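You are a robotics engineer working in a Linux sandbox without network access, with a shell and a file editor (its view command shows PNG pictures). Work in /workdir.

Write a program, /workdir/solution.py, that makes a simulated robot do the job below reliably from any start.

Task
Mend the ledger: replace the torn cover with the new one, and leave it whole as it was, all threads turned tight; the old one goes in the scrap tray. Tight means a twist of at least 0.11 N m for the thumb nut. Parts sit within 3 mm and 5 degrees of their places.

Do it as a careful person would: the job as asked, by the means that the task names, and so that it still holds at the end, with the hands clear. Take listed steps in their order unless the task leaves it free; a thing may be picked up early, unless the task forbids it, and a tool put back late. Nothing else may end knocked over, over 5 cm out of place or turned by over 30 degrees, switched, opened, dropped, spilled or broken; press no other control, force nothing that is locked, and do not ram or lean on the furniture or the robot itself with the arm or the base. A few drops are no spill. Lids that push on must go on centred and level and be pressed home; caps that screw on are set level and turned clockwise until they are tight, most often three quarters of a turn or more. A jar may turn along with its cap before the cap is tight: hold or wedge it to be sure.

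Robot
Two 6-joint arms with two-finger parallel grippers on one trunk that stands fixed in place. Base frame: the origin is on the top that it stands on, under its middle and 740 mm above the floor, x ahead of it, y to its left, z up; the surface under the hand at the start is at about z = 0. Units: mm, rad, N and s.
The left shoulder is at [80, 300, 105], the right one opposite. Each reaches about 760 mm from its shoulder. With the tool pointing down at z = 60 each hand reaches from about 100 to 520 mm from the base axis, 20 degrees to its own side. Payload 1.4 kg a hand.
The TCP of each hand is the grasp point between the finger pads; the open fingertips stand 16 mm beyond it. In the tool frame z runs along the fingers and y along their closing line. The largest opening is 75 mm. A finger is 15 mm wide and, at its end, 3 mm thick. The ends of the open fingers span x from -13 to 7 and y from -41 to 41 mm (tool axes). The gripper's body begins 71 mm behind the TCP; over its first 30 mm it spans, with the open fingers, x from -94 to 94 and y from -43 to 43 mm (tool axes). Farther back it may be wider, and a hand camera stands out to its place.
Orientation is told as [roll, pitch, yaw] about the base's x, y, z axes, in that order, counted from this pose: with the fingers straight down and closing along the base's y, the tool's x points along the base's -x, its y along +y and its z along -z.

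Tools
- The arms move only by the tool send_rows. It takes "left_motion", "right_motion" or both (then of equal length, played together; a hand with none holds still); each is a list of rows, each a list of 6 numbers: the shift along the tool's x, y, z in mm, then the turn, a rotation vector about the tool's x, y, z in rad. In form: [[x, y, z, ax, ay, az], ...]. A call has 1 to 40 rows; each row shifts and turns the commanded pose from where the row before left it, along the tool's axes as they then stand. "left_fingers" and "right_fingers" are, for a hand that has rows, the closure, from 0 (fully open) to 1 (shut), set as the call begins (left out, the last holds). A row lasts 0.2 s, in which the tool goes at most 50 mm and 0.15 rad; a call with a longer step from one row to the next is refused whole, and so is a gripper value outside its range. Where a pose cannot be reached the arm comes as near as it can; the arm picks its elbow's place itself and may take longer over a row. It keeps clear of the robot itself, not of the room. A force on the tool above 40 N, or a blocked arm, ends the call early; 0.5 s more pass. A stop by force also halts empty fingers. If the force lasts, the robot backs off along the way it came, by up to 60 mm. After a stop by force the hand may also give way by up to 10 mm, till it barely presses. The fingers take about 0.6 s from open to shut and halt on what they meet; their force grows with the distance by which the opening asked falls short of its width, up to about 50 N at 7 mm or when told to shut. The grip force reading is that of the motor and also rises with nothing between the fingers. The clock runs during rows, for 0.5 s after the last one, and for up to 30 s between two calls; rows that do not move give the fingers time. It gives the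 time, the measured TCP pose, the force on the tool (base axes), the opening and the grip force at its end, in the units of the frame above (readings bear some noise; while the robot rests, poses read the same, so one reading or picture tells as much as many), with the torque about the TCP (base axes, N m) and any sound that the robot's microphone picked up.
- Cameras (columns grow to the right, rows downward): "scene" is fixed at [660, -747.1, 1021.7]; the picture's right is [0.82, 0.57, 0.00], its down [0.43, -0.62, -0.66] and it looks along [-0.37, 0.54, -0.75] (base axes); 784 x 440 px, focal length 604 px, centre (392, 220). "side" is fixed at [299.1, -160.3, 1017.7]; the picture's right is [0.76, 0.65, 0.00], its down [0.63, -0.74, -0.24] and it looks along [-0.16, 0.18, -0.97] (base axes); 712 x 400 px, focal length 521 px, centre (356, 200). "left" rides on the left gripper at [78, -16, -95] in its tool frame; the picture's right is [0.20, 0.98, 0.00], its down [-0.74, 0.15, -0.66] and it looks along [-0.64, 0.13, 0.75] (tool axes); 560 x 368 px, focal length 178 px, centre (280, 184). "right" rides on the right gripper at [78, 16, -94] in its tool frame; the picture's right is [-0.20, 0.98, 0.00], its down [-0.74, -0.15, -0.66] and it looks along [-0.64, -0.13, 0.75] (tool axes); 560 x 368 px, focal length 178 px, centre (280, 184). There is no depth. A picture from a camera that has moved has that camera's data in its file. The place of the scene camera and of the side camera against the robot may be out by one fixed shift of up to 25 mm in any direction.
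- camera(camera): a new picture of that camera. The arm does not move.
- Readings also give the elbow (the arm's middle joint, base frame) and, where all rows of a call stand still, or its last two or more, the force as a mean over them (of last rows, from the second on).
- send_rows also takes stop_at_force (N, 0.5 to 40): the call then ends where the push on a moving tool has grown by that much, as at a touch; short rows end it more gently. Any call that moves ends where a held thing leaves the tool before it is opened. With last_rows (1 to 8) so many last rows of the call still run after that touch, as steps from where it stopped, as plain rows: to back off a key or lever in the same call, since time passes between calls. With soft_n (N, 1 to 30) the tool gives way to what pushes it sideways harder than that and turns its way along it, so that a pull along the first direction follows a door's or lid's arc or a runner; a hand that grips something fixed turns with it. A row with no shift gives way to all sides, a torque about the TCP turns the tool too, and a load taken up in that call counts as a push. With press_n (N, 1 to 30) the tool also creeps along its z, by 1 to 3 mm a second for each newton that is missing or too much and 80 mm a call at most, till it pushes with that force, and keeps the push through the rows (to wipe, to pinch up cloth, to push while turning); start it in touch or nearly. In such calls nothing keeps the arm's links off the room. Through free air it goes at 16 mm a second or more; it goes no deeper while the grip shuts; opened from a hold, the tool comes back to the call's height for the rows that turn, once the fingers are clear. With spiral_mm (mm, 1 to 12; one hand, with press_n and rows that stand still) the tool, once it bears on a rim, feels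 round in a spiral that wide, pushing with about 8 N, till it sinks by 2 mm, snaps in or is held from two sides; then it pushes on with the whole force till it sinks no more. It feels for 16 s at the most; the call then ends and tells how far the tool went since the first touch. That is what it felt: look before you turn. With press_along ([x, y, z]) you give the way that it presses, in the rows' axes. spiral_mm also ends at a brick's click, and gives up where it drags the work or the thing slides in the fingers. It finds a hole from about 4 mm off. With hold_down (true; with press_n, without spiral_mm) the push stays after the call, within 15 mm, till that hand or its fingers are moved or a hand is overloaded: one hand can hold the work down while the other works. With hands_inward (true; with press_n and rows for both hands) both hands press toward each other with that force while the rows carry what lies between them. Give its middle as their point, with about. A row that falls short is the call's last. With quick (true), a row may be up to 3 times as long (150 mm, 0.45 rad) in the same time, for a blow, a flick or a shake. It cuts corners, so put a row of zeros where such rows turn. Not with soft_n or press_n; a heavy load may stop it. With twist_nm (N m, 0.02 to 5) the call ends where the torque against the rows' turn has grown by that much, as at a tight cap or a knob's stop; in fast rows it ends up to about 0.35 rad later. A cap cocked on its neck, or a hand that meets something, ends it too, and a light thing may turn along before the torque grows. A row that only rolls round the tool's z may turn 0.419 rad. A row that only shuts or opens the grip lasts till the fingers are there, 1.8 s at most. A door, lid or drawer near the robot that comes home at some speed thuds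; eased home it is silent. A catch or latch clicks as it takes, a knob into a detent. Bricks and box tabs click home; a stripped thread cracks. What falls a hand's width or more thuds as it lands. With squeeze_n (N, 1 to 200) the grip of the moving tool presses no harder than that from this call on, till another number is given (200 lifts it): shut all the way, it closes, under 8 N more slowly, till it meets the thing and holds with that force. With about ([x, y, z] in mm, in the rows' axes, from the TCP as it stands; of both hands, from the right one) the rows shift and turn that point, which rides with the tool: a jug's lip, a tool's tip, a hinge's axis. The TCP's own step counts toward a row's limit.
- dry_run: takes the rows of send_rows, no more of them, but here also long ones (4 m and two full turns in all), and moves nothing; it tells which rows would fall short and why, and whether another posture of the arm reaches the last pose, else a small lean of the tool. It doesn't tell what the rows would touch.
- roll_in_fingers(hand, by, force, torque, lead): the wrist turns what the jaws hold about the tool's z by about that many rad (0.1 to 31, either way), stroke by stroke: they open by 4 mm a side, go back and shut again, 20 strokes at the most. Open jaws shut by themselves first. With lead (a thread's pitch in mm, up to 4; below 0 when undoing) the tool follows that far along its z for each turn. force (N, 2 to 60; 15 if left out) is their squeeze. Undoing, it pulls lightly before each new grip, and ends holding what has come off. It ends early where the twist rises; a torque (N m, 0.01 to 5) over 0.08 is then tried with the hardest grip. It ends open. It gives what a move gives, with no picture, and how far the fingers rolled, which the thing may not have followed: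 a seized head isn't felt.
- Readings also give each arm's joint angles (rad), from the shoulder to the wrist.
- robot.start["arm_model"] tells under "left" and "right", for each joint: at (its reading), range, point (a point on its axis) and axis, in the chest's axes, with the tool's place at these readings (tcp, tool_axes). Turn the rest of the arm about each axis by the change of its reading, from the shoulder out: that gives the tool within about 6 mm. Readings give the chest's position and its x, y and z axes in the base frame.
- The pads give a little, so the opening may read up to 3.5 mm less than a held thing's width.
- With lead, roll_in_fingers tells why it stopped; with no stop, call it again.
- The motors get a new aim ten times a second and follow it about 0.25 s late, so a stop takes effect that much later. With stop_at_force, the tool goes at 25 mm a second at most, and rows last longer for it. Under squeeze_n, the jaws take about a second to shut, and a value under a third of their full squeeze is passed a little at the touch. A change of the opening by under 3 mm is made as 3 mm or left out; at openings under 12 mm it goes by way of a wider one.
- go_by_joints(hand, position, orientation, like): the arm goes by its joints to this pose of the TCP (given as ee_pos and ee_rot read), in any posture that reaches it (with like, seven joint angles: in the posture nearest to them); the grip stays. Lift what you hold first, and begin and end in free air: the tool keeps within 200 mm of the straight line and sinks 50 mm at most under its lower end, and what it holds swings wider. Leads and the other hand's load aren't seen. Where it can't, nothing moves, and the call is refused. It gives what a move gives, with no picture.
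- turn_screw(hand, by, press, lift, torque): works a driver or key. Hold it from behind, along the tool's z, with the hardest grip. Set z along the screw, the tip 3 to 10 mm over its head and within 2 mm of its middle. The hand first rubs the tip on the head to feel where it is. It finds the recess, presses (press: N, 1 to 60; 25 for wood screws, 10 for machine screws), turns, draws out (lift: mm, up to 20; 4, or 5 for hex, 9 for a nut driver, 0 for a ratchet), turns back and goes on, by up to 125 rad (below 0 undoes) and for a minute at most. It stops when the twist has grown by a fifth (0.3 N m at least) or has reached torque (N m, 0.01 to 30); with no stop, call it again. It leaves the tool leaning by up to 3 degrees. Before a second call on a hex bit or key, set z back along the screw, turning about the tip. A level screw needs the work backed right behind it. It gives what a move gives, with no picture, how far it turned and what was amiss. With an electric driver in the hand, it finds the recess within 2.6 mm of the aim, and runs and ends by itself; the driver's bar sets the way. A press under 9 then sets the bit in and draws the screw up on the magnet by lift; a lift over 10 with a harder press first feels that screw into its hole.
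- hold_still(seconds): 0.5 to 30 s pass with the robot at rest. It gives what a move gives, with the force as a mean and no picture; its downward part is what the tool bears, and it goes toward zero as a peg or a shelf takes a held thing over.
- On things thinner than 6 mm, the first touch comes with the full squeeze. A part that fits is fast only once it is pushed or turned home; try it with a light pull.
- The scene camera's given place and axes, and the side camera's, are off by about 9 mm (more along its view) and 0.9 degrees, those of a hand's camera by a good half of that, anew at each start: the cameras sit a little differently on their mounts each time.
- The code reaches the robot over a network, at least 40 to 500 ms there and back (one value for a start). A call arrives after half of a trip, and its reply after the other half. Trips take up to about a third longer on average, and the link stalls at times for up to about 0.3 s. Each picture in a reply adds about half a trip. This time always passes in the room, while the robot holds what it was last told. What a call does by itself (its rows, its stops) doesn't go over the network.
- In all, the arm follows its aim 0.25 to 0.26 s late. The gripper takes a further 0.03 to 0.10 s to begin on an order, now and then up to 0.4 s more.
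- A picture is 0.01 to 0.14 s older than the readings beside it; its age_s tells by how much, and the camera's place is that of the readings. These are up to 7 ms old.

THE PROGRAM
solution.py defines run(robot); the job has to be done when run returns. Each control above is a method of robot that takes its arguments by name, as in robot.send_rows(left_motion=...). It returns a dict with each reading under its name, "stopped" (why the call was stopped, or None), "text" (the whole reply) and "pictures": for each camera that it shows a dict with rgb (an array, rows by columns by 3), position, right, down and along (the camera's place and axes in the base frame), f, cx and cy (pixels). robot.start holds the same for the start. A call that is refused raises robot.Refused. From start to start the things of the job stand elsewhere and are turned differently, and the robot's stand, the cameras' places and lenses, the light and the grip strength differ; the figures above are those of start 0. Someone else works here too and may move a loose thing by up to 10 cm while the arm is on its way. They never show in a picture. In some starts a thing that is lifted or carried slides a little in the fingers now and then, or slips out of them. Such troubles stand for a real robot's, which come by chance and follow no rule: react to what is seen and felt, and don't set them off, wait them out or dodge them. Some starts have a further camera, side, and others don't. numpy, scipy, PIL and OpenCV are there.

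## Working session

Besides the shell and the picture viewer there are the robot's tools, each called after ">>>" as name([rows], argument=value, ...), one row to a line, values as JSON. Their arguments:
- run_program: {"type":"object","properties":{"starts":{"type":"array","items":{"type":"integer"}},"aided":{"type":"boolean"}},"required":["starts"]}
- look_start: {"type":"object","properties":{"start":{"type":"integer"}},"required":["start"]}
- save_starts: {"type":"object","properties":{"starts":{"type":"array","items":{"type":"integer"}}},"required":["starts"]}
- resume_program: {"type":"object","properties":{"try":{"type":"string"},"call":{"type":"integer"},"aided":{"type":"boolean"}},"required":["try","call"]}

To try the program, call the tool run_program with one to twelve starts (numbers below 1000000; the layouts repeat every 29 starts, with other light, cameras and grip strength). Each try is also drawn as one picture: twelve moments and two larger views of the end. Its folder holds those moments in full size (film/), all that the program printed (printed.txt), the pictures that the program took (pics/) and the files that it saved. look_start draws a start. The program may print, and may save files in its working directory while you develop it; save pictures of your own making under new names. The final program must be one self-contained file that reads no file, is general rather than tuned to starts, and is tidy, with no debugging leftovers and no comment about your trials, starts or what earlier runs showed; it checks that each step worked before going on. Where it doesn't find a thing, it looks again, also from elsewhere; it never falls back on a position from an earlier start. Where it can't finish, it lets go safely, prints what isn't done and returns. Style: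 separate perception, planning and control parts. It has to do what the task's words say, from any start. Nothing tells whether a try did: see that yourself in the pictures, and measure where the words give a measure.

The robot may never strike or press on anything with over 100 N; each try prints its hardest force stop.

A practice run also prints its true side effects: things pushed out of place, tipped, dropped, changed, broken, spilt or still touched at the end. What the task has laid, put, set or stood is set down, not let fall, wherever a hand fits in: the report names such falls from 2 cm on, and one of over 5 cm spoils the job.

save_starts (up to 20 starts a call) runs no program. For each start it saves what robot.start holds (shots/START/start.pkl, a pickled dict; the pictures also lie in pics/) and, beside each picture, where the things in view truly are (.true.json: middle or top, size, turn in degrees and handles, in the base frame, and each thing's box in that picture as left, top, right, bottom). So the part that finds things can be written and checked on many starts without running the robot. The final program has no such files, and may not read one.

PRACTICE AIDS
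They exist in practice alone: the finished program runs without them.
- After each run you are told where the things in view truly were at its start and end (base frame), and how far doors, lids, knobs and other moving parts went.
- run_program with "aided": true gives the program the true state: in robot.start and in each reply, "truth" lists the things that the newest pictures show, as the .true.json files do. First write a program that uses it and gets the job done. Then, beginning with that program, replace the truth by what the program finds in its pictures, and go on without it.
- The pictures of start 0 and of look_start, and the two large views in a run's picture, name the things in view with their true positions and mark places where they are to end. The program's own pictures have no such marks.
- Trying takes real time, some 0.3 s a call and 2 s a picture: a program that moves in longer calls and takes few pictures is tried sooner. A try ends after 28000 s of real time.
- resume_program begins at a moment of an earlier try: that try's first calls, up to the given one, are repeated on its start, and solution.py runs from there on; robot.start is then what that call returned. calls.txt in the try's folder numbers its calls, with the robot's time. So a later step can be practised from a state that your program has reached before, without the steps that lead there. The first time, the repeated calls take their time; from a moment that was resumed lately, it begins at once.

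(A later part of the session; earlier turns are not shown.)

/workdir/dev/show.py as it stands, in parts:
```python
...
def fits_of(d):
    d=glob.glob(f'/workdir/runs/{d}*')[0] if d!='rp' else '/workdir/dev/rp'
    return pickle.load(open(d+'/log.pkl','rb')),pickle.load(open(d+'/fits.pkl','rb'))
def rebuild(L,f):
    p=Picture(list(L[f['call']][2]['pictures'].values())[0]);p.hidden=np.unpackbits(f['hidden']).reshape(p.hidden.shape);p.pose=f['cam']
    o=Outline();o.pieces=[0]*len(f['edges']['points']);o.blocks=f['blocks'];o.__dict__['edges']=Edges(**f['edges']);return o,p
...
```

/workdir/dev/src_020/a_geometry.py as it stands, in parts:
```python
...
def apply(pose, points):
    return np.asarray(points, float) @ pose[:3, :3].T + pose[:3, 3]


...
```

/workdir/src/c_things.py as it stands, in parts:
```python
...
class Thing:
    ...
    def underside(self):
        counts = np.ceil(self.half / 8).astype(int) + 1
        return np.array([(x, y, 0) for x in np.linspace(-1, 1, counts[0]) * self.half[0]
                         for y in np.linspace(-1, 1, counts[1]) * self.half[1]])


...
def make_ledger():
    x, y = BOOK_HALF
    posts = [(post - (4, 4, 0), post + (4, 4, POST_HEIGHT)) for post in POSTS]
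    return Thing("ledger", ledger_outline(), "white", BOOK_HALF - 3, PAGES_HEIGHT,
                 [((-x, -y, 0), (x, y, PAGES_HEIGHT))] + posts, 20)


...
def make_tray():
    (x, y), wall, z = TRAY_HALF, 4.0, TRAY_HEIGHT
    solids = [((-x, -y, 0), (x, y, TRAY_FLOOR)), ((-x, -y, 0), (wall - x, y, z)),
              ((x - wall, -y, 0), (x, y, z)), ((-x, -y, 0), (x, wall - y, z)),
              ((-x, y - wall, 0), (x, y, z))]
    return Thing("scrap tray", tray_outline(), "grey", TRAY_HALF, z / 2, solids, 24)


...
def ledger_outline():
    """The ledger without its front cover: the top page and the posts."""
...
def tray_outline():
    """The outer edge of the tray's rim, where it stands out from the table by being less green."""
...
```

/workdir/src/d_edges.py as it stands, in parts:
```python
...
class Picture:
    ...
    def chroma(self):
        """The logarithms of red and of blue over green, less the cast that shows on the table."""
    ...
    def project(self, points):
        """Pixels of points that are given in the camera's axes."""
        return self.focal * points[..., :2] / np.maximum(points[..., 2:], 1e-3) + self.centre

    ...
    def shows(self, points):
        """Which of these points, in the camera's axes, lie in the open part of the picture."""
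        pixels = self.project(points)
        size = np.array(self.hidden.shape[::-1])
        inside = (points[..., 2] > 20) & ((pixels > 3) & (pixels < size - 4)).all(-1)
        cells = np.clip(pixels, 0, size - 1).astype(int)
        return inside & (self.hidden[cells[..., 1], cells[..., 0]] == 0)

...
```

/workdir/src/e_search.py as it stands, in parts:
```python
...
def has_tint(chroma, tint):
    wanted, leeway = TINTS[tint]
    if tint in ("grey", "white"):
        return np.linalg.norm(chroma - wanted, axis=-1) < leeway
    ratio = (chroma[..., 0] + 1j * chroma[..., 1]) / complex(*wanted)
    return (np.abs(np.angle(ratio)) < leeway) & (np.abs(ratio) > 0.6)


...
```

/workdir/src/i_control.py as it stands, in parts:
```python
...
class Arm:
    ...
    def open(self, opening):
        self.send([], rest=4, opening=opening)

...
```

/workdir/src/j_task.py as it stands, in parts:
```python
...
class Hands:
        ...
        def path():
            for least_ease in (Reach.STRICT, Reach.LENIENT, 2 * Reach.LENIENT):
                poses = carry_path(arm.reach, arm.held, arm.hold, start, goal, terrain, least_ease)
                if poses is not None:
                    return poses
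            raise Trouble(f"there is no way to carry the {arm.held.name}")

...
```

```bash
cd /workdir; cat src/d_edges.py; cat dev/debug.py; cat dev/lib.py; cat dev/show.py
```

```text
# =====================================================================================
# Perception, first part: fitting the outline of a thing to a picture
# =====================================================================================

class Picture:
    """A picture, its lens, its camera's pose and a mask of what is known to be in the way."""

    def __init__(self, data):
        self.rgb = np.asarray(data["rgb"], np.float32)
        self.focal = data["f"]
        self.centre = np.array([data["cx"], data["cy"]]) - 0.5
        axes = np.array([data["right"], data["down"], data["along"]]).T
        self.pose = make_pose(data["position"], Rotation.from_matrix(axes).as_rotvec())
        self.hidden = np.zeros(self.rgb.shape[:2], np.uint8)

    @cached_property
    def chroma(self):
        """The logarithms of red and of blue over green, less the cast that shows on the table."""
        light = np.log(cv2.blur(self.rgb, (2, 2)) + 8)
        chroma = light[..., [0, 2]] - light[..., [1]]
        table = chroma[np.linalg.norm(chroma - TINTS["green"][0], axis=2) < 0.13]
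        if len(table) > 2000:
            chroma -= np.median(table, axis=0) - TINTS["green"][0]
        return chroma

    def project(self, points):
        """Pixels of points that are given in the camera's axes."""
        return self.focal * points[..., :2] / np.maximum(points[..., 2:], 1e-3) + self.centre

    def sample(self, pixels):
        pixels = pixels.astype(np.float32)
        return cv2.remap(self.rgb, pixels[..., 0], pixels[..., 1], cv2.INTER_CUBIC,
                         borderMode=cv2.BORDER_REPLICATE)

    def shows(self, points):
        """Which of these points, in the camera's axes, lie in the open part of the picture."""
        pixels = self.project(points)
        size = np.array(self.hidden.shape[::-1])
        inside = (points[..., 2] > 20) & ((pixels > 3) & (pixels < size - 4)).all(-1)
        cells = np.clip(pixels, 0, size - 1).astype(int)
        return inside & (self.hidden[cells[..., 1], cells[..., 0]] == 0)

    def hide(self, points, grow=2):
        """Masks the convex body round these points, which are given in the camera's axes."""
        points = points[points[:, 2] > 10]
        if len(points) >= 3:
            hull = cv2.convexHull(np.clip(self.project(points), -4000, 4000).astype(np.int32))
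            cv2.fillConvexPoly(self.hidden, hull, 1)
            cv2.polylines(self.hidden, [hull], True, 1, 2 * grow + 1)


@dataclass
class Edges:
    """Short pieces of edge in a thing's own axes."""
    points: np.ndarray
    along: np.ndarray       # each piece from end to end
    inward: np.ndarray      # toward the side that has the stated contrast
    contrast: np.ndarray    # the colour of that side less the other's
    ridge: np.ndarray       # thin lines rather than steps
    facing: np.ndarray      # a piece is seen only from this side
    radius: np.ndarray      # not 0: the flank of a cylinder round the piece

    def __getitem__(self, which):
        return Edges(*(values[which] for values in vars(self).values()))


class Outline:
    """The edges of a thing, and the solid blocks of it that may hide some of them."""

    def __init__(self):
        self.pieces, self.blocks = [], []

    def add(self, point, along, inward, contrast, ridge=False, facing=(0, 0, 1), radius=0.0):
        contrast = np.asarray(contrast, float)
        self.pieces.append((point, along, inward, contrast / np.linalg.norm(contrast), ridge,
                            facing, radius))

    def line(self, start, end, inward, contrast, step=7.0, **kind):
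        start, end = np.array(start, float), np.array(end, float)
        count = max(1, round(np.linalg.norm(end - start) / step))
        for k in range(count):
            self.add(start + (end - start) * (k + 0.5) / count, (end - start) / count, inward,
                     contrast, **kind)

    def ring(self, centre, radius, contrast, count=16, half=0):
        """A level circle: all of it, or just its half near the eye (1) or far from it (-1)."""
        for angle in np.arange(count) * 2 * np.pi / count:
            self.add(centre + radius * heading(angle), heading(angle + np.pi / 2) * radius * 0.2,
                     -heading(angle), contrast,
                     facing=half * (heading(angle) - (0, 0, 0.15)) if half else (0, 0, 1))

    def flanks(self, start, end, radius, contrast, count):
        """Both sides of a cylinder round this line, wherever they show."""
        for side, k in itertools.product((-1, 1), range(count)):
            self.add(start + (end - start) * (k + 0.5) / count, (end - start) / count, (0, 0, 0), contrast,
                     radius=side * radius)

    @cached_property
    def edges(self):
        return Edges(*(np.array(values, float) for values in zip(*self.pieces)))

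    def seen_from(self, picture, pose):
        """The edges that show when the thing has this pose in the camera's axes."""
        eye = inverse(pose)[:3, 3]
        edges = self.edges[np.arange(len(self.pieces))]
        across = np.cross(edges.along, eye - edges.points)
        across /= np.linalg.norm(across, axis=1, keepdims=True) + 1e-9
        edges.points += across * edges.radius[:, None]
        edges.inward -= across * np.sign(edges.radius)[:, None]
        sight = eye - edges.points + 1e-9
        keep = (sight * edges.facing).sum(1) > 0.02 * np.linalg.norm(sight, axis=1)
        for low, high in self.blocks:
            first = (np.array(low) + 0.3 - edges.points) / sight
            second = (np.array(high) - 0.3 - edges.points) / sight
            enter, leave = np.minimum(first, second).max(1), np.maximum(first, second).min(1)
            keep &= (leave <= enter) | (enter <= 0)
        return edges[keep & picture.shows(apply(pose, edges.points))]


@dataclass
class Fit:
    pose: np.ndarray        # of the thing in the camera's axes, held toward the guess
    free_pose: np.ndarray   # the same by the picture alone
    weight: np.ndarray      # the picture's information on a twist in the thing's axes
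    matched: int
    share: float            # of the edges in view, those that were found

    @property
    def is_firm(self):
        """Whether edges were found in enough directions to fix the thing's place."""
        firmness = np.linalg.eigvalsh(self.weight[:2, :2])
        return self.matched * firmness[0] > 2 * firmness.sum()

    @property
    def range(self):
        return np.linalg.norm(self.pose[:3, 3])

    @property
    def merit(self):
        return self.matched * self.share ** 2


def edge_candidates(picture, edges, pose, reach):
    """Across each edge: its normal in the picture, and the three best places with their strengths."""
    def pixels(points):
        return picture.project(apply(pose, points))

    middle = pixels(edges.points)
    along = pixels(edges.points + edges.along / 2) - pixels(edges.points - edges.along / 2)
    normals = along[:, ::-1] * [1, -1]
    normals /= np.linalg.norm(normals, axis=1, keepdims=True) + 1e-9
    inward = pixels(edges.points + edges.inward * 0.1) - middle
    normals *= np.where((inward * normals).sum(1) < 0, -1, 1)[:, None]

    offsets = np.arange(-reach - 4, reach + 4.01, 0.5)
    grid = (middle[:, None, None] + offsets[None, :, None, None] * normals[:, None, None]
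            + np.linspace(-0.4, 0.4, 5)[None, None, :, None] * along[:, None, None])
    colours = picture.sample(grid.reshape(len(middle), -1, 2)).reshape(*grid.shape[:3], 3).mean(2)
    signal = np.einsum("nlc,nc->nl", colours, edges.contrast)
    response = np.where(edges.ridge[:, None] > 0,
                        -8 * ndimage.gaussian_filter1d(signal, 2.0, axis=1, order=2),
                        4 * ndimage.gaussian_filter1d(signal, 1.5, axis=1, order=1))
    response /= ndimage.uniform_filter1d(colours.mean(2), 13, axis=1) + 25

    inner = response[:, 8:-8]
    peaks = np.where((inner > response[:, 7:-9]) & (inner >= response[:, 9:-7]) & (inner > 0.04),
                     inner, 0)
    best = np.argsort(-peaks, axis=1)[:, :3]
    strength = np.take_along_axis(peaks, best, 1)
    before, at, after = (np.take_along_axis(response, best + 8 + k, 1) for k in (-1, 0, 1))
    fine = 0.25 * (before - after) / np.minimum(before - 2 * at + after, -1e-9) * (strength > 0)
    return normals, (middle * normals).sum(1)[:, None] + offsets[best + 8] + fine, strength


def edge_slopes(picture, points, normals, pose):
    """How each edge moves across itself with a twist in the thing's axes."""
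    seen = apply(pose, points)
    depth = np.maximum(seen[:, 2:], 1.0)
    slope = np.c_[normals / depth, -(normals * seen[:, :2]).sum(1, keepdims=True) / depth ** 2]
    slope = picture.focal * slope @ pose[:3, :3]
    return np.c_[slope, np.cross(points, slope)]


def shows_hole(picture, nut):
    """Whether the top face of a nut that has this pose in the camera's axes is dark near its middle."""
    points = [[radius * heading(k * np.pi / 6) + (0, 0, NUT_HEIGHT) for k in range(12)]
              for radius in (0.5, 2, 3.2, 8)]
    *middle, around = picture.sample(picture.project(apply(nut, points))).sum(-1)
    return bool(np.percentile(middle, 5) < 0.65 * np.percentile(around, 20))


FIT_STAGES = ((30, (14, 9, 6, 4, 3)), (10, (4, 3, 2)), (4, (1.5, 1.0, 0.7)), (3, (0.7, 0.6, 0.6)))


def fit_outline(outline, picture, guess, spread, first_stage=0):
    """Draws the outline onto the picture's edges, with ever less tolerance for a miss.

    The guess is in the camera's axes; spread tells how far it may be off, as a twist.
    """
    pose, prior = guess.copy(), np.diag(np.asarray(spread, float) ** -2)
    for reach, tolerances in FIT_STAGES[first_stage:]:
        edges = outline.seen_from(picture, pose)
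        if len(edges.points) < 4:
            return Fit(guess, guess, np.zeros((6, 6)), 0, 0.0)
        normals, places, strength = edge_candidates(picture, edges, pose, reach)
        for tolerance in np.repeat(tolerances, 3):
            now = (picture.project(apply(pose, edges.points)) * normals).sum(1)
            misses = places - now[:, None]
            belief = np.minimum(strength, 0.3) * np.exp(-0.5 * (misses / tolerance) ** 2)
            belief /= belief.sum(1, keepdims=True) + 0.03
            slopes = edge_slopes(picture, edges.points, normals, pose)
            weight = (slopes.T * belief.sum(1)) @ slopes / tolerance ** 2
            pull = slopes.T @ (belief * misses).sum(1) / tolerance ** 2
            step = np.linalg.solve(weight + prior, pull - prior @ twist_of(inverse(guess) @ pose))
            last, pose = pose, pose @ make_pose(step[:3], step[3:])
    free = np.linalg.solve(weight + np.diag([1e-3] * 3 + [50.0] * 3), pull)
    found = belief.sum(1) > 0.4
    return Fit(pose, last @ make_pose(free[:3], free[3:]), weight, int(found.sum()), found.mean())


# ---- development only ----
import functools,pickle,traceback,sys,time
class Logger:
    def __init__(s,robot): s.r=robot;s.start=robot.start;s.Refused=robot.Refused;s.log=[('start',{},robot.start)];s.truth=robot.start.get('truth');s.t=0
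    def __getattr__(s,name):
        def f(**k):
            r=getattr(s.r,name)(**k);s.log.append((name,k,r));s.truth=r.get('truth',s.truth);s.t=r.get('time',s.t);return r
        return f
OUT=[];LOG=[None]
def say(*a): OUT.append(f'{len(LOG[0].log)-1:3d} '+' '.join(str(x) for x in a))
def P(T): return 'None' if T is None else '(%.1f %.1f %.1f y%.1f t%.1f)'%(*T[:3,3],np.degrees(yaw_of(T) if T[2,2]>0 else tool_yaw(T)),np.degrees(tilt_of(T)))
def TW(e): return '[%.1f %.1f %.1f | %.1f %.1f %.1f]'%(*e[:3],*np.degrees(e[3:]))
def tru(name): return ' '.join('<%g %g %g y%g t%g>'%(*t['centre'][:2],t['foot_top_z'][0],t['yaw'],t['tilt']) for t in (LOG[0].truth or []) if name in t['name'])
def wrapm(cls,name,after,before=None):
    old=getattr(cls,name)
    @functools.wraps(old)
    def new(*a,**k):
        if before: before(*a,**k)
        r=old(*a,**k)
        if after: after(r,*a,**k)
        return r
    setattr(cls,name,new)
FITS=[]
ALL=[]
_fo=fit_outline
def fit_outline(o,p,g,sp,st=0):
    f=_fo(o,p,g,sp,st);FITS.append(f)
    ALL.append(dict(call=getattr(p,'call',-1),edges=dict(vars(o.edges)),blocks=o.blocks,guess=g,spread=sp,stage=st,pose=f.pose,matched=f.matched,share=f.share,hidden=np.packbits(p.hidden),cam=p.pose.copy()));return f
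wrapm(Arm,'view',lambda v,a:setattr(v,'call',len(LOG[0].log)-1))
wrapm(World,'sight',lambda r,w,v,t,loaded=False:say('sight',v.side[0],t.name,r,'SIDE' if t.is_on_side else '' if t.is_upright else 'HOLE',P(t.pose) if r else '',' '.join('%d/%.2f'%(f.matched,f.share) for f in FITS),tru(t.name) if r else ''),lambda *a,**k:FITS.clear())
wrapm(World,'sight_held',lambda r,w,v,t,h:say('held',t.name,None if r is None else TW(twist_of(inverse(h)@r)),tru(t.name)))
wrapm(World,'sight_nut_on_post',lambda r,w,v,p:say('nut on post',r and '%.1f'%r,'exp',w.nut_heights[p] and '%.1f'%w.nut_heights[p],tru('nut')))
def _send(r,a,c,**k):
    a.reply=LOG[0].log[-1][2]
    o={x:y for x,y in k.items() if x in('opening','stop_at_force','twist_nm','press_n','spiral_mm') and y is not None}
    e=twist_of(inverse(a.command)@a.read)
    if (o and not k.get('quick')) or r or VERBOSE or (k.get('rest')==3): say('  send',a.side[0],o,P(a.pose),'lag',TW(e),'F',a.force,'M',a.moment,'w',a.opening,'STOP '+str(a.reply['stopped'])[11:75] if r else '')
    x=[l for l in a.reply['text'].split('\n') if not l.startswith(('left','right','chest','time','stopped'))]
    if x: say('   text',' / '.join(x)[:300])
VERBOSE=False
wrapm(Arm,'send',_send)
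wrapm(NutTurner,'comes_up',lambda r,t:say('comes_up',r,P(t.arm.pose),t.arm.force,tru('nut')))
wrapm(NutTurner,'wind_up',lambda r,t:say('twist',r,[x[2]['left_moment'][2] for x in LOG[0].log[-14:] if 'left_moment' in x[2]],t.frictions and np.median(t.frictions),'h %.2f'%t.height,tru('nut'),tru('ledger')))
wrapm(Arm,'settle',lambda r,a,p,*x,**k:say('  settled',TW(a.miss(p))))
wrapm(Arm,'reset_command',None,lambda a:say('  reset',TW(twist_of(inverse(a.command)@a.read))))
for n in[n for n in vars(Job) if not n.startswith('_') and n not in('next_step','mend','turner_at','confirm','left_undone') and callable(getattr(Job,n))]+['find','close_in','carry','set_down','survey','put_aside','clear_hands']:
    wrapm(Job if n in vars(Job) else Hands,n,None,lambda s,*a,n=n,**k:say('==',n,'t=%.0f'%LOG[0].t,*[getattr(x,'name',getattr(x,'side',x)) for x in a if isinstance(x,(int,str,Thing,Arm))]))
_pcm=plan_cover_move
def plan_cover_move(*a):
    t=time.time();m=_pcm(*a);say('plan',m and (m.side,'%.0f'%np.degrees(tool_yaw(m.grip)),P(m.goal),m.is_last),'%.1fs'%(time.time()-t));return m
_run=run;_ti=Trouble.__init__
def _tinit(s,*a): _ti(s,*a);say('!! trouble',*a)
Trouble.__init__=_tinit
JOBS=[];wrapm(Hands,'__init__',lambda r,s,*a:JOBS.append(s))
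import copy,glob,os
RESUME=None
SNAP={}
def THINGS(w): return [w.torn,w.new,w.ledger,w.tray]+w.nuts
def snapshot(job):
    w=job.world
    return copy.deepcopy(dict(call=len(LOG[0].log)-1+OFFSET[0],cal={k:v for k,v in vars(job.calibration).items() if k!='chains'},table=w.green,lain=w.lain,heights=w.nut_heights,
        things=[{k:getattr(t,k) for k in('level','pose','landmark','on_ledger','astray','is_upright','is_on_side','refuge')} for t in THINGS(w)],
        arms={h:{k:v for k,v in vars(a).items() if k not in('robot','calibration','chain','reach','held','reply','world')} for h,a in job.arms.items()},
        job={k:v for k,v in vars(job).items() if isinstance(v,(bool,int,float,set,tuple))}))
def restore(job,S):
    w=job.world;vars(job.calibration).update(S['cal']);w.green=S['table'];w.lain=S.get('lain',w.lain);vars(job).update(S['job']);w.nut_heights=S.get('heights',[None,None])
    for h,a in job.arms.items(): vars(a).update(S['arms'][h])
    for t,d in zip(THINGS(w),S['things']): vars(t).update(d)
    for c in(w.torn,w.new): dress_cover(c,w.nut_heights if c.on_ledger else None)
    for n in w.nuts: dress_nut(n,n.is_on_side)
OFFSET=[0];_next=Job.next_step;K=[0];STOP=[None];HOOK=[None]
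class Enough(BaseException): pass
def next_step(job):
    if RESUME and K[0]==0:
        S=pickle.load(open(glob.glob(f'/workdir/runs/{RESUME[0]}/snap.pkl')[0],'rb'));S=[s for s in S.values() if s['call']==RESUME[1]][-1];restore(job,S);OFFSET[0]=S['call'];K[0]=1
        if HOOK[0]: HOOK[0](job)
    call=len(LOG[0].log)-1+OFFSET[0];st=_next(job)
    if call not in SNAP:
        SNAP[call]=snapshot(job);say('STEP',st and st[0].__name__,'at call',call);pickle.dump(SNAP,open('snap.pkl','wb'))
    if STOP[0] and st and STOP[0](job,st): return None
    return st
Job.next_step=next_step
def run(robot):
    np.set_printoptions(suppress=True,precision=2,linewidth=200)
    robot=LOG[0]=Logger(robot);t0=time.time()
    global RESUME
    if isinstance(RESUME,list):
        def gap(c):
            S=pickle.load(open(f'/workdir/runs/{c[0]}/snap.pkl','rb'))[c[1]];return sum(distance(S['arms'][h]['read'],read_pose(robot.start,h)) for h in('left','right'))
        RESUME=min(RESUME,key=gap);print(RESUME)
    if RESUME: OFFSET[0]=RESUME[1];robot.start=pickle.load(open(glob.glob(f'/workdir/runs/{RESUME[0]}/log.pkl')[0],'rb'))[0][2];robot.log[0]=('start',{},robot.start)
    try: _run(robot)
    except Enough: pass
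    except Exception: OUT.append(''.join(l+'\n' for l in traceback.format_exc().split('\n') if 'File' in l and 'in new' not in l or l[:1] not in ' '));print(traceback.format_exc()[-200:])
    finally:
        open('trace.txt','w').write('\n'.join(OUT)+'\n')
        for n,k,r in robot.log:
            for p in r.get('pictures',{}).values(): p['rgb']=np.asarray(p['rgb'],np.uint8)
        pickle.dump(robot.log,open('log.pkl','wb'));pickle.dump(ALL,open('fits.pkl','wb'))
        if JOBS:
            w=JOBS[0].world;np.save('table.npy',w.green);print('calls',len(robot.log),'sim %.0f'%robot.t,'real %.0f'%(time.time()-t0),'troubles',sum('!!' in l for l in OUT))
import sys,pickle,glob,json,time
sys.path.insert(0,'/workdir/dev')
for f in sorted(glob.glob('/workdir/src/*.py')): exec(compile(open(f).read(),f,'exec'))
from mont import mont
np.set_printoptions(suppress=True,precision=2,linewidth=200)
def rp(reply,side):
    pose=np.eye(4);pose[:3,:3]=Rotation.from_euler('xyz',reply[side+'_ee_rot']).as_matrix();pose[:3,3]=reply[side+'_ee_pos'];return pose@POINT_DOWN
def misses(o,pic,X):
    e=o.seen_from(pic,X);n,pl,s=edge_candidates(pic,e,X,3);m=pl-(pic.project(apply(X,e.points))*n).sum(1)[:,None]
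    b=np.minimum(s,.3)*np.exp(-.5*(m/.7)**2);b/=b.sum(1,keepdims=True)+.03
    return e,n,(b*m).sum(1)/(b.sum(1)+1e-9),b.sum(1)
def draw(o,pic,X,S=2,gamma=.8,crop=None):
    im=cv2.resize((255*(np.clip(pic.rgb,0,255)/255)**gamma).astype(np.uint8)[:,:,::-1].copy(),None,fx=S,fy=S,interpolation=cv2.INTER_CUBIC)
    if len(o.seen_from(pic,X).points):
        e,n,m,w=misses(o,pic,X)
        for p,w in zip(pic.project(apply(X,e.points)),w): cv2.circle(im,tuple(int(v) for v in((p+.5)*S-.5)*8),10,(0,255,0) if w>.4 else (0,0,255),-1,cv2.LINE_AA,3)
    cs,_=cv2.findContours(cv2.resize(pic.hidden,None,fx=S,fy=S,interpolation=0),1,1);cv2.drawContours(im,cs,-1,(255,0,255),1)
    if crop: im=im[int(crop[1]*S):int(crop[3]*S),int(crop[0]*S):int(crop[2]*S)]
    return im
def true_pose(t): return flat_pose(t['centre'][0],t['centre'][1],t['foot_top_z'][0],np.radians(t['yaw']))
def load(run): return pickle.load(open(glob.glob(f'/workdir/runs/{run}*/log.pkl')[0],'rb'))
def angles_of(chain,r,h): return chain.solve(read_pose(r,h),np.array(r[h+'_joint angles'])[Chain.JOINTS])
def start_cal(st):
    ch={h:Chain(st,h) for h in('left','right')};cal=Calibration(st,ch)
    for h in ch:
        f=fit_outline(fingers_outline(h),Picture(st['pictures'][h]),inverse(cal.mount(h)),[4.5,2.7,4.5]+[.005]*3);cal.add(h,None,f)
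    return ch,cal
def hand_pic(cal,d,last,h):
    p=Picture(d);q=angles_of(cal.chains[h],last,h);p.pose=cal.tool(h,q)@cal.mount(h)
    for b in hand_bodies(last[h+'_gripper_width']): p.hide(apply(inverse(cal.mount(h)),b))
    return p,q
BACKLASH=np.radians([.12,.03,0.001,0.001,.045,.05])
def walk(L):
    """Yields (index, hand, picture data, last reading, angles less slack, reply) for hand pictures."""
    ch={h:Chain(L[0][2],h) for h in('left','right')};sl={h:np.zeros(6) for h in ch};q={}
    for i,(name,k,r) in enumerate(L):
        if 'left_ee_pos' in r:
            last=r
            for h in ch:
                n=angles_of(ch[h],r,h);sl[h]=np.clip(sl[h]+n-q.get(h,n),-BACKLASH,BACKLASH);q[h]=n
        if name=='camera' and k['camera'] in ch: h=k['camera'];yield i,h,r['pictures'][h],last,q[h]-sl[h],r
def hand_pic(cal,d,last,h,q):
    p=Picture(d);p.pose=cal.tool(h,q)@cal.mount(h)
    for b in hand_bodies(last[h+'_gripper_width']): p.hide(apply(inverse(cal.mount(h)),b))
    return p
def job_at(run,call=None):
    """A Job-like object restored from a snapshot."""
    import types
    d=glob.glob(f'/workdir/runs/{run}')[0];S=pickle.load(open(d+'/snap.pkl','rb'));s=S[call] if call is not None else S[max(S)]
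    st=pickle.load(open(d+'/log.pkl','rb'))[0][2]
    j=Job(types.SimpleNamespace(start=st));w=j.world;vars(j.calibration).update(s['cal']);w.green=s['table'];w.lain|=s['lain'];w.nut_heights=s['heights'];vars(j).update(s['job'])
    for h,a in j.arms.items(): vars(a).update(s['arms'][h])
    for t,v in zip([w.torn,w.new,w.ledger,w.tray]+w.nuts,s['things']): vars(t).update(v)
    for c in(w.torn,w.new): dress_cover(c,w.nut_heights if c.on_ledger else None)
    for n in w.nuts: dress_nut(n,n.is_on_side)
    return j
def P(T): return 'None' if T is None else '(%.1f %.1f %.1f y%.1f)'%(*T[:3,3],np.degrees(yaw_of(T) if T[2,2]>0 else tool_yaw(T)))
"""show.py DIR call[:k] ... draws the fits made on those calls (best, or k-th)."""
from lib import *
def fits_of(d):
    d=glob.glob(f'/workdir/runs/{d}*')[0] if d!='rp' else '/workdir/dev/rp'
    return pickle.load(open(d+'/log.pkl','rb')),pickle.load(open(d+'/fits.pkl','rb'))
def rebuild(L,f):
    p=Picture(list(L[f['call']][2]['pictures'].values())[0]);p.hidden=np.unpackbits(f['hidden']).reshape(p.hidden.shape);p.pose=f['cam']
    o=Outline();o.pieces=[0]*len(f['edges']['points']);o.blocks=f['blocks'];o.__dict__['edges']=Edges(**f['edges']);return o,p
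if __name__=='__main__':
    L,F=fits_of(sys.argv[1]);ims=[];lab=[];zoom=float(os.environ.get('Z',1)) if (os:=__import__('os')) else 1
    for a in sys.argv[2:]:
        c,*k=a.split(':');fs=[f for f in F if f['call']==int(c)]
        if not fs: im=np.asarray(list(L[int(c)][2]['pictures'].values())[0]['rgb'])[:,:,::-1].copy();ims.append(im[:250] if im.shape[1]==560 else cv2.resize(im,(445,250)));lab.append(a);continue
        f=fs[int(k[0])] if k else max(fs,key=lambda f:f['matched']*f['share']);o,p=rebuild(L,f)
        crop=(0,0,560,250) if zoom==1 else (280-280/zoom,max(0,120-125/zoom),280+280/zoom,max(0,120-125/zoom)+250/zoom)
        ims.append(draw(o,p,f['pose'],zoom*1.0,.9,crop));lab.append(f"{a} {f['matched']}/{f['share']:.2f}")
    mont(ims,'/workdir/view/m.png',3 if len(ims)>4 else 2,1,lab)
```

View /workdir/view/m.png

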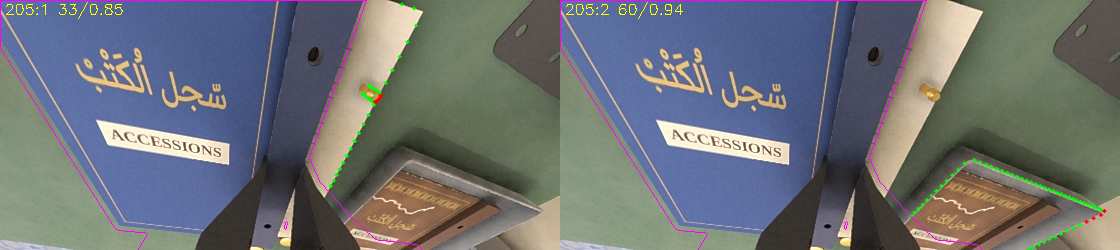

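```bash
cd /workdir/dev; ls ../runs | tail -50 | tr '\n' ' '; df -h /workdir | tail -1; cat > q30.py <<'E'
from show import *
import os
w=None
kinds={}
def key(o): return len(o.pieces)
sig={'ledger':len(ledger_outline().pieces),'tray':len(tray_outline().pieces)}
print(sig)
things={'ledger':make_ledger(),'tray':make_tray()}
rows=[]
for d in sorted(glob.glob('/workdir/runs/03[123]_start*')):
    if not os.path.exists(d+'/fits.pkl'): continue
    L,F=fits_of(os.path.basename(d))
    truth=None;T={}
    for i,(n,k,r) in enumerate(L):
        for t in r.get('truth') or []: T[t['name']]=t
        L[i]=(n,k,r,dict(T))
    for f in F:
        n=len(f['edges']['points'])
        name=[k for k,v in sig.items() if v==n]
        if not name or f['call']<0: continue
        name=name[0];th=things[name]
        if f['matched']<0.7*th.least_edges or f['share']<0.75: continue
        o,p=rebuild(L,f)
        pts=apply(f['pose'],th.underside()*0.9+(0,0,th.face if name=='ledger' else 4))
        sh=p.shows(pts);px=p.project(pts[sh]).astype(int)
        fr=has_tint(p.chroma[px[:,1],px[:,0]],th.tint).mean() if sh.any() else -1
        X=f['cam']@f['pose'];tt=[t for k,t in L[f['call']][3].items() if name in k]
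        e=np.linalg.norm(X[:2,3]-tt[0]['centre'][:2]) if tt else -1
        rows.append((name,os.path.basename(d),f['call'],f['matched'],round(f['share'],2),int(sh.sum()),round(fr,2),round(e)))
pickle.dump(rows,open('q30.pkl','wb'))
for name in sig:
    R=[r for r in rows if r[0]==name];print(name,len(R))
    print(' false',[r[1:] for r in R if r[-1]>40])
    print(' low',sorted([r[1:] for r in R if r[-1]<=40],key=lambda r:r[-2])[:12])
E
time python q30.py
```

```text
020_start5 020_start6 020_start7 020_start8 021_start2 022_start2 023_start0 023_start1 023_start11 023_start12 023_start18 023_start2 023_start26 023_start27 023_start6 023_start7 023_start8 023_start9 024_start12 025_start12 026_start6 027_start13 027_start14 027_start15 027_start16 027_start17 027_start19 027_start20 027_start21 027_start22 027_start23 027_start24 027_start25 028_start17 029_start20 030_start20 031_start20 032_start24 033_start28 033_start29 033_start30 033_start31 033_start32 033_start33 033_start34 033_start35 033_start36 033_start37 033_start38 033_start39 /dev/vda        252G  8.6G   73G  11% /
{'ledger': 158, 'tray': 120}
ledger 39
 false [('033_start35', 205, 60, np.float64(0.94), 119, np.float64(0.41), 241)]
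 low [('033_start32', 198, 41, np.float64(0.98), 18, np.float64(0.06), 9), ('033_start38', 200, 38, np.float64(0.93), 17, np.float64(0.06), 20), ('033_start35', 205, 33, np.float64(0.85), 15, np.float64(0.2), 14), ('031_start20', 144, 38, np.float64(0.88), 21, np.float64(0.24), 2), ('033_start36', 220, 35, np.float64(0.88), 15, np.float64(0.27), 4), ('033_start34', 194, 39, np.float64(0.93), 24, np.float64(0.42), 11), ('033_start30', 200, 39, np.float64(0.89), 18, np.float64(0.44), 16), ('033_start37', 201, 37, np.float64(0.88), 16, np.float64(0.62), 8), ('033_start31', 218, 40, np.float64(0.98), 17, np.float64(0.65), 11), ('033_start28', 190, 36, np.float64(0.86), 15, np.float64(0.87), 2), ('033_start29', 219, 33, np.float64(0.87), 15, np.float64(0.87), 12), ('033_start33', 212, 36, np.float64(0.88), 16, np.float64(0.88), 8)]
tray 182
 false []
 low [('033_start33', 361, 65, np.float64(1.0), 144, np.float64(0.14), 10), ('033_start30', 363, 62, np.float64(1.0), 147, np.float64(0.15), 17), ('033_start34', 360, 64, np.float64(1.0), 142, np.float64(0.18), 10), ('033_start37', 343, 68, np.float64(1.0), 145, np.float64(0.21), 6), ('032_start24', 207, 64, np.float64(1.0), 150, np.float64(0.22), 11), ('033_start38', 365, 69, np.float64(1.0), 148, np.float64(0.22), 22), ('033_start39', 493, 67, np.float64(1.0), 140, np.float64(0.22), 3), ('033_start28', 360, 68, np.float64(1.0), 155, np.float64(0.23), 6), ('033_start31', 372, 66, np.float64(1.0), 145, np.float64(0.23), 9), ('033_start36', 419, 66, np.float64(1.0), 141, np.float64(0.23), 2), ('033_start29', 381, 63, np.float64(1.0), 139, np.float64(0.24), 10), ('031_start20', 297, 65, np.float64(1.0), 140, np.float64(0.26), 3)]
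real	0m2.147s
user	0m1.767s
sys	0m0.466s
```

```bash
cd /workdir/dev; cat ../src/a_geometry.py | sed -n 1,104p; grep -n "" ../runs/033_start32/trace.txt | sed -n '/STEP put_nut_on at call 234/,+75p' | cut -c1-230
```

```text
import copy
import itertools
from collections import Counter
from dataclasses import dataclass
from functools import cached_property

import cv2
import numpy as np
from scipy import ndimage
from scipy.optimize import least_squares
from scipy.spatial.transform import Rotation


# =====================================================================================
# Geometry. Poses are 4 x 4 matrices, lengths are in mm, angles in rad.
# =====================================================================================

POINT_DOWN = np.diag([-1.0, 1.0, -1.0, 1.0])


def rotation(vector):
    return cv2.Rodrigues(np.asarray(vector, float))[0]


def rotation_vector(matrix):
    return Rotation.from_matrix(matrix[:3, :3]).as_rotvec()


def make_pose(position=(0, 0, 0), turn=(0, 0, 0)):
    pose = np.eye(4)
    pose[:3, :3] = rotation(turn)
    pose[:3, 3] = position
    return pose


def shift(x=0.0, y=0.0, z=0.0):
    return make_pose((x, y, z))


def flat_pose(x, y, z, yaw):
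    return make_pose((x, y, z), (0, 0, yaw))


def down_pose(position, yaw):
    """A tool pose with the fingers straight down; at yaw 0 they close along the base's y."""
    return make_pose(position, (0, 0, yaw)) @ POINT_DOWN


def inverse(pose):
    out = np.eye(4)
    out[:3, :3] = pose[:3, :3].T
    out[:3, 3] = -pose[:3, :3].T @ pose[:3, 3]
    return out


def apply(pose, points):
    return np.asarray(points, float) @ pose[:3, :3].T + pose[:3, 3]


def twist_of(pose):
    """The six numbers (shift, rotation vector) that make_pose turns into this pose."""
    return np.r_[pose[:3, 3], rotation_vector(pose)]


def flattened(pose, z):
    return flat_pose(pose[0, 3], pose[1, 3], z, yaw_of(pose))


def distance(first, second):
    return float(np.linalg.norm(first[:3, 3] - second[:3, 3]))


def yaw_of(pose):
    return float(np.arctan2(pose[1, 0], pose[0, 0]))


def tool_yaw(pose):
    return float(np.arctan2(-pose[1, 0], -pose[0, 0]))


def tilt_of(pose):
    return float(np.arccos(min(1.0, abs(pose[2, 2]))))


def wrap(angle):
    return (angle + np.pi) % (2 * np.pi) - np.pi


def heading(angle):
    return np.array([np.cos(angle), np.sin(angle), 0.0])


def blend(first, second, share):
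    """The pose that lies this share of the way from the first to the second."""
    step = twist_of(inverse(first) @ second) * share
    return first @ make_pose(step[:3], step[3:])


def adjoint(pose):
    """Carries a small twist from the pose's own axes into those that the pose is given in."""
    out = np.zeros((6, 6))
    out[:3, :3] = out[3:, 3:] = pose[:3, :3]
    out[:3, 3:] = np.cross(pose[:3, 3], pose[:3, :3].T).T
    return out
```

```bash
cd /workdir/dev; grep -E "STEP|!!" ../runs/033_start32/trace.txt | cut -c1-150; awk '$1>=234 && $1<=300' ../runs/033_start32/trace.txt | cut -c1-210
```

```text
  0 STEP survey at call 0
 22 STEP take_nut_off at call 22
 86 STEP take_nut_off at call 86
141 STEP scrap_torn_cover at call 141
168 STEP fit_new_cover at call 168
215 STEP put_nut_on at call 215
231 !! trouble the left arm did not get where it was sent
232 !! trouble the thumb nut slipped from the left hand
234 STEP recover_nut at call 234
237 !! trouble no hand can take the thumb nut
238 STEP recover_nut at call 238
240 !! trouble no hand can take the thumb nut
241 STEP recover_nut at call 241
247 !! trouble the thumb nut is not where it was
249 STEP recover_nut at call 249
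257 !! trouble the thumb nut is not where it was
259 STEP recover_nut at call 259
267 !! trouble the thumb nut is not where it was
269 STEP recover_nut at call 269
277 !! trouble the thumb nut is not where it was
279 STEP recover_nut at call 279
287 !! trouble the thumb nut is not where it was
289 STEP recover_nut at call 289
297 !! trouble the thumb nut is not where it was
299 STEP recover_nut at call 299
307 !! trouble the thumb nut is not where it was
234 STEP recover_nut at call 234
234 == find t=618 thumb nut
234   reset [0.4 -0.1 2.0 | 0.3 0.3 0.1]
237 sight l thumb nut True  (171.2 61.3 9.1 y-112.8 t0.0) 0/0.00 16/0.62 9/0.35 11/0.42 13/0.54 14/0.54 14/0.54 0/0.00 0/0.00 8/0.57 8/0.57 11/0.85 0/0.00 13/1.00 <421 103 0 y160 t0> <161 58 0 y66 t0>
237 == recover_nut t=622 0
237 == pick_nut t=622 thumb nut
237 !! trouble no hand can take the thumb nut
237 == clear_hands t=622
238   send l {'opening': 42.1} (179.0 45.6 134.9 y-65.2 t0.5) lag [0.8 -1.3 0.4 | 0.1 -0.4 0.5] F [-0.79  1.19 -0.66] M [-0.04  0.01  0.01] w 42.1 
238 STEP recover_nut at call 238
238 == find t=624 thumb nut
240 sight l thumb nut True  (171.0 60.5 8.0 y-112.8 t0.0) 8/0.57 13/0.54 14/0.58 12/0.46 14/0.58 13/0.50 13/0.50 0/0.00 12/0.63 9/0.56 8/0.57 11/0.73 0/0.00 13/1.00 <421 103 0 y160 t0> <161 58 0 y66 t0>
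240 == recover_nut t=626 0
240 == pick_nut t=626 thumb nut
240 !! trouble no hand can take the thumb nut
240 == clear_hands t=626
241   send l {'opening': 42.1} (183.2 34.0 135.1 y-65.0 t0.2) lag [0.6 -0.3 -0.1 | 0.1 -0.1 -0.0] F [-0.59  0.88 -0.58] M [ 0.   -0.02 -0.01] w 42.1 
241 STEP recover_nut at call 241
241 == find t=628 thumb nut
243 sight l thumb nut True  (170.3 60.3 8.4 y-112.8 t0.0) 9/0.64 13/0.54 13/0.50 15/0.58 15/0.62 13/0.50 12/0.46 0/0.00 13/0.62 10/0.67 9/0.69 9/0.60 0/0.00 13/1.00 <421 103 0 y160 t0> <161 58 0 y66 t0>
243 == recover_nut t=629 0
243 == pick_nut t=629 thumb nut
244 == close_in t=634 right thumb nut
245   send r {'opening': 40.0} (171.3 55.8 78.3 y175.5 t0.4) lag [0.6 4.1 3.9 | -0.5 0.0 0.4] F [-0.61 -2.21 -0.58] M [-0.02  0.    0.01] w 40.5 
247 sight r thumb nut False   6/0.86 9/1.00 
247 !! trouble the thumb nut is not where it was
247 == clear_hands t=642
248   send r {'opening': 42} (171.4 57.9 50.5 y175.7 t0.1) lag [1.1 2.2 1.7 | -0.0 0.0 0.3] F [0.13 0.06 0.37] M [0. 0. 0.] w 40.5 
249 STEP recover_nut at call 249
249 == find t=646 thumb nut
253 sight l thumb nut True  (170.3 59.9 7.5 y-112.8 t0.0) 9/0.56 11/0.46 14/0.58 14/0.54 13/0.54 11/0.42 16/0.62 0/0.00 0/0.00 9/0.56 11/0.69 9/0.75 0/0.00 14/1.00 <421 103 0 y160 t0> <161 58 0 y66 t0>
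253 == recover_nut t=658 0
253 == pick_nut t=658 thumb nut
254 == close_in t=664 right thumb nut
255   send r {'opening': 40.0} (171.7 55.3 77.6 y175.7 t0.4) lag [1.0 4.1 4.7 | -0.4 0.1 0.3] F [-0.43 -2.61 -0.6 ] M [ 0.    0.03 -0.02] w 40.5 
257 sight r thumb nut False   0/0.00 8/1.00 
257 !! trouble the thumb nut is not where it was
257 == clear_hands t=671
258   send r {'opening': 42} (171.2 55.9 47.4 y175.8 t0.3) lag [0.8 3.8 3.8 | -0.3 0.1 0.2] F [0.1  0.26 0.23] M [0.04 0.03 0.  ] w 40.5 
259 STEP recover_nut at call 259
259 == find t=675 thumb nut
263 sight l thumb nut True  (170.4 59.7 7.6 y-112.8 t0.0) 12/0.86 15/0.58 13/0.50 12/0.46 11/0.46 14/0.54 13/0.50 0/0.00 0/0.00 9/0.60 9/0.69 9/0.69 0/0.00 13/1.00 <421 103 0 y160 t0> <161 58 0 y66 t0>
263 == recover_nut t=687 0
263 == pick_nut t=687 thumb nut
264 == close_in t=693 right thumb nut
265   send r {'opening': 40.0} (170.4 54.4 76.8 y175.5 t0.5) lag [-0.1 4.9 5.4 | -0.5 0.1 0.4] F [-0.27 -1.9  -0.67] M [-0.04 -0.03 -0.01] w 40.5 
267 sight r thumb nut False   5/0.62 8/1.00 
267 !! trouble the thumb nut is not where it was
267 == clear_hands t=701
268   send r {'opening': 42} (170.5 56.7 48.6 y175.7 t0.1) lag [0.1 2.8 2.8 | -0.1 0.1 0.3] F [0.09 0.18 0.46] M [ 0.   -0.03  0.  ] w 40.5 
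269 STEP recover_nut at call 269
269 == find t=704 thumb nut
273 sight l thumb nut True  (170.4 59.7 7.6 y-112.8 t0.0) 9/0.64 13/0.54 12/0.50 11/0.42 8/0.33 12/0.46 11/0.46 0/0.00 0/0.00 10/0.67 10/0.59 9/0.75 0/0.00 14/1.00 <421 103 0 y160 t0> <161 58 0 y66 t0>
273 == recover_nut t=717 0
273 == pick_nut t=717 thumb nut
274 == close_in t=722 right thumb nut
275   send r {'opening': 40.0} (171.1 55.0 77.9 y175.8 t0.4) lag [0.5 4.3 4.3 | -0.4 0.1 0.1] F [-0.73 -1.7  -0.96] M [ 0.    0.01 -0.01] w 40.5 
277 sight r thumb nut False   8/0.80 8/1.00 
277 !! trouble the thumb nut is not where it was
277 == clear_hands t=730
278   send r {'opening': 42} (171.1 56.9 49.4 y176.0 t0.1) lag [0.5 2.6 2.0 | -0.0 0.1 0.0] F [0.16 0.13 0.57] M [-0.02  0.01  0.02] w 40.5 
279 STEP recover_nut at call 279
279 == find t=734 thumb nut
283 sight l thumb nut True  (170.6 59.9 6.7 y-112.8 t0.0) 10/0.71 14/0.58 12/0.50 14/0.54 13/0.54 11/0.42 13/0.54 0/0.00 0/0.00 9/0.56 10/0.67 8/0.67 0/0.00 14/1.00 <421 103 0 y160 t0> <161 58 0 y66 t0>
283 == recover_nut t=746 0
283 == pick_nut t=746 thumb nut
284 == close_in t=752 right thumb nut
285   send r {'opening': 40.0} (171.1 55.4 78.6 y175.9 t0.3) lag [0.4 4.0 3.6 | -0.3 0.1 -0.0] F [-0.45 -2.44 -1.04] M [ 0.    0.03 -0.03] w 40.5 
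287 sight r thumb nut False   6/0.60 9/1.00 
287 !! trouble the thumb nut is not where it was
287 == clear_hands t=760
288   send r {'opening': 42} (171.0 58.0 49.1 y176.1 t0.1) lag [0.3 1.7 1.4 | 0.1 0.1 -0.2] F [-0.08  0.2   0.62] M [-0.04 -0.04 -0.03] w 40.5 
289 STEP recover_nut at call 289
289 == find t=763 thumb nut
293 sight l thumb nut True  (170.3 59.9 7.4 y-112.8 t0.0) 10/0.71 14/0.58 13/0.50 10/0.38 13/0.54 13/0.50 15/0.58 0/0.00 12/0.60 10/0.62 9/0.60 9/0.64 0/0.00 13/1.00 <421 103 0 y160 t0> <161 58 0 y66 t0>
293 == recover_nut t=776 0
293 == pick_nut t=776 thumb nut
294 == close_in t=781 right thumb nut
295   send r {'opening': 40.0} (170.3 54.0 78.6 y176.0 t0.2) lag [-0.1 5.6 3.6 | -0.3 0.1 -0.1] F [-0.11 -1.1   0.08] M [ 0.02 -0.02 -0.02] w 40.5 
297 sight r thumb nut False   6/0.75 8/1.00 
297 !! trouble the thumb nut is not where it was
297 == clear_hands t=789
298   send r {'opening': 42} (170.2 57.0 49.6 y176.1 t0.2) lag [-0.2 2.7 1.5 | 0.1 0.1 -0.1] F [0.12 0.06 0.44] M [ 0.   -0.01  0.  ] w 40.5 
299 STEP recover_nut at call 299
299 == find t=793 thumb nut
```

```bash
cd /workdir/dev; awk '$1>=215 && $1<=234' ../runs/033_start32/trace.txt | cut -c1-230; python show.py 033_start32 237:13 247:1 257:1 267:1 && echo ok
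```

```text
215 sight r new cover True  (290.0 -9.3 27.0 y85.3 t0.0) 143/0.97 <281 -9 27 y86 t0>
215 STEP put_nut_on at call 215
215 == put_nut_on t=583 0
216 == pick_nut t=588 thumb nut
216 == close_in t=588 left thumb nut
217   send l {'opening': 40.0} (131.2 80.4 83.3 y-71.9 t0.6) lag [-0.3 0.8 -1.1 | 0.1 -0.3 -0.3] F [0.57 0.33 0.47] M [-0.01  0.02 -0.03] w 40.5 
219 sight l thumb nut True  (129.0 81.4 0.0 y-72.3 t0.0) 23/1.00 <421 103 0 y160 t0> <119 81 0 y96 t0>
221 sight l thumb nut True  (128.9 81.0 0.0 y-72.3 t0.0) 23/1.00 <421 103 0 y160 t0> <119 81 0 y96 t0>
225   settled [0.2 -0.6 0.3 | -0.0 0.0 -0.0]
227   send l {'stop_at_force': 4} (128.7 79.7 17.7 y-72.3 t0.2) lag [-0.5 0.4 -2.0 | 0.0 -0.3 0.0] F [ 0.9 -0.5  0.5] M [0.01 0.01 0.02] w 40.5 
228   send l {'opening': 0} (128.1 79.8 16.6 y-72.3 t0.0) lag [-0.2 0.0 -1.0 | -0.1 -0.2 0.0] F [0.26 0.13 0.52] M [ 0.01 -0.01 -0.02] w 23.0 
228 == carry t=608 left
230 held thumb nut [0.5 -0.2 -0.3 | 0.0 -0.1 0.0] <421 103 0 y160 t0> <117 80 11 y98 t0>
230   settled [-0.3 -0.5 0.0 | -0.0 0.1 -0.1]
231   send l {} (168.1 72.5 65.8 y-112.7 t0.1) lag [0.0 0.0 0.0 | 0.0 0.0 0.0] F [ 0.1 -1.6  0. ] M [-0.03  0.05  0.01] w 17.8 STOP row 13 (left hand): the held thing left the tool; the commanded 
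231 !! trouble the left arm did not get where it was sent
231 == clear_hands t=613
231 == put_aside t=613 left
231 == carry t=613 left
232 !! trouble the thumb nut slipped from the left hand
233   send l {'opening': 42} (168.2 72.2 69.1 y-112.8 t0.1) lag [0.1 0.3 0.7 | 0.0 0.0 0.2] F [-0.21  0.25  0.23] M [ 0.    0.02 -0.02] w 42.1 
234 STEP recover_nut at call 234
234 == find t=618 thumb nut
234   reset [0.4 -0.1 2.0 | 0.3 0.3 0.1]
ok
```

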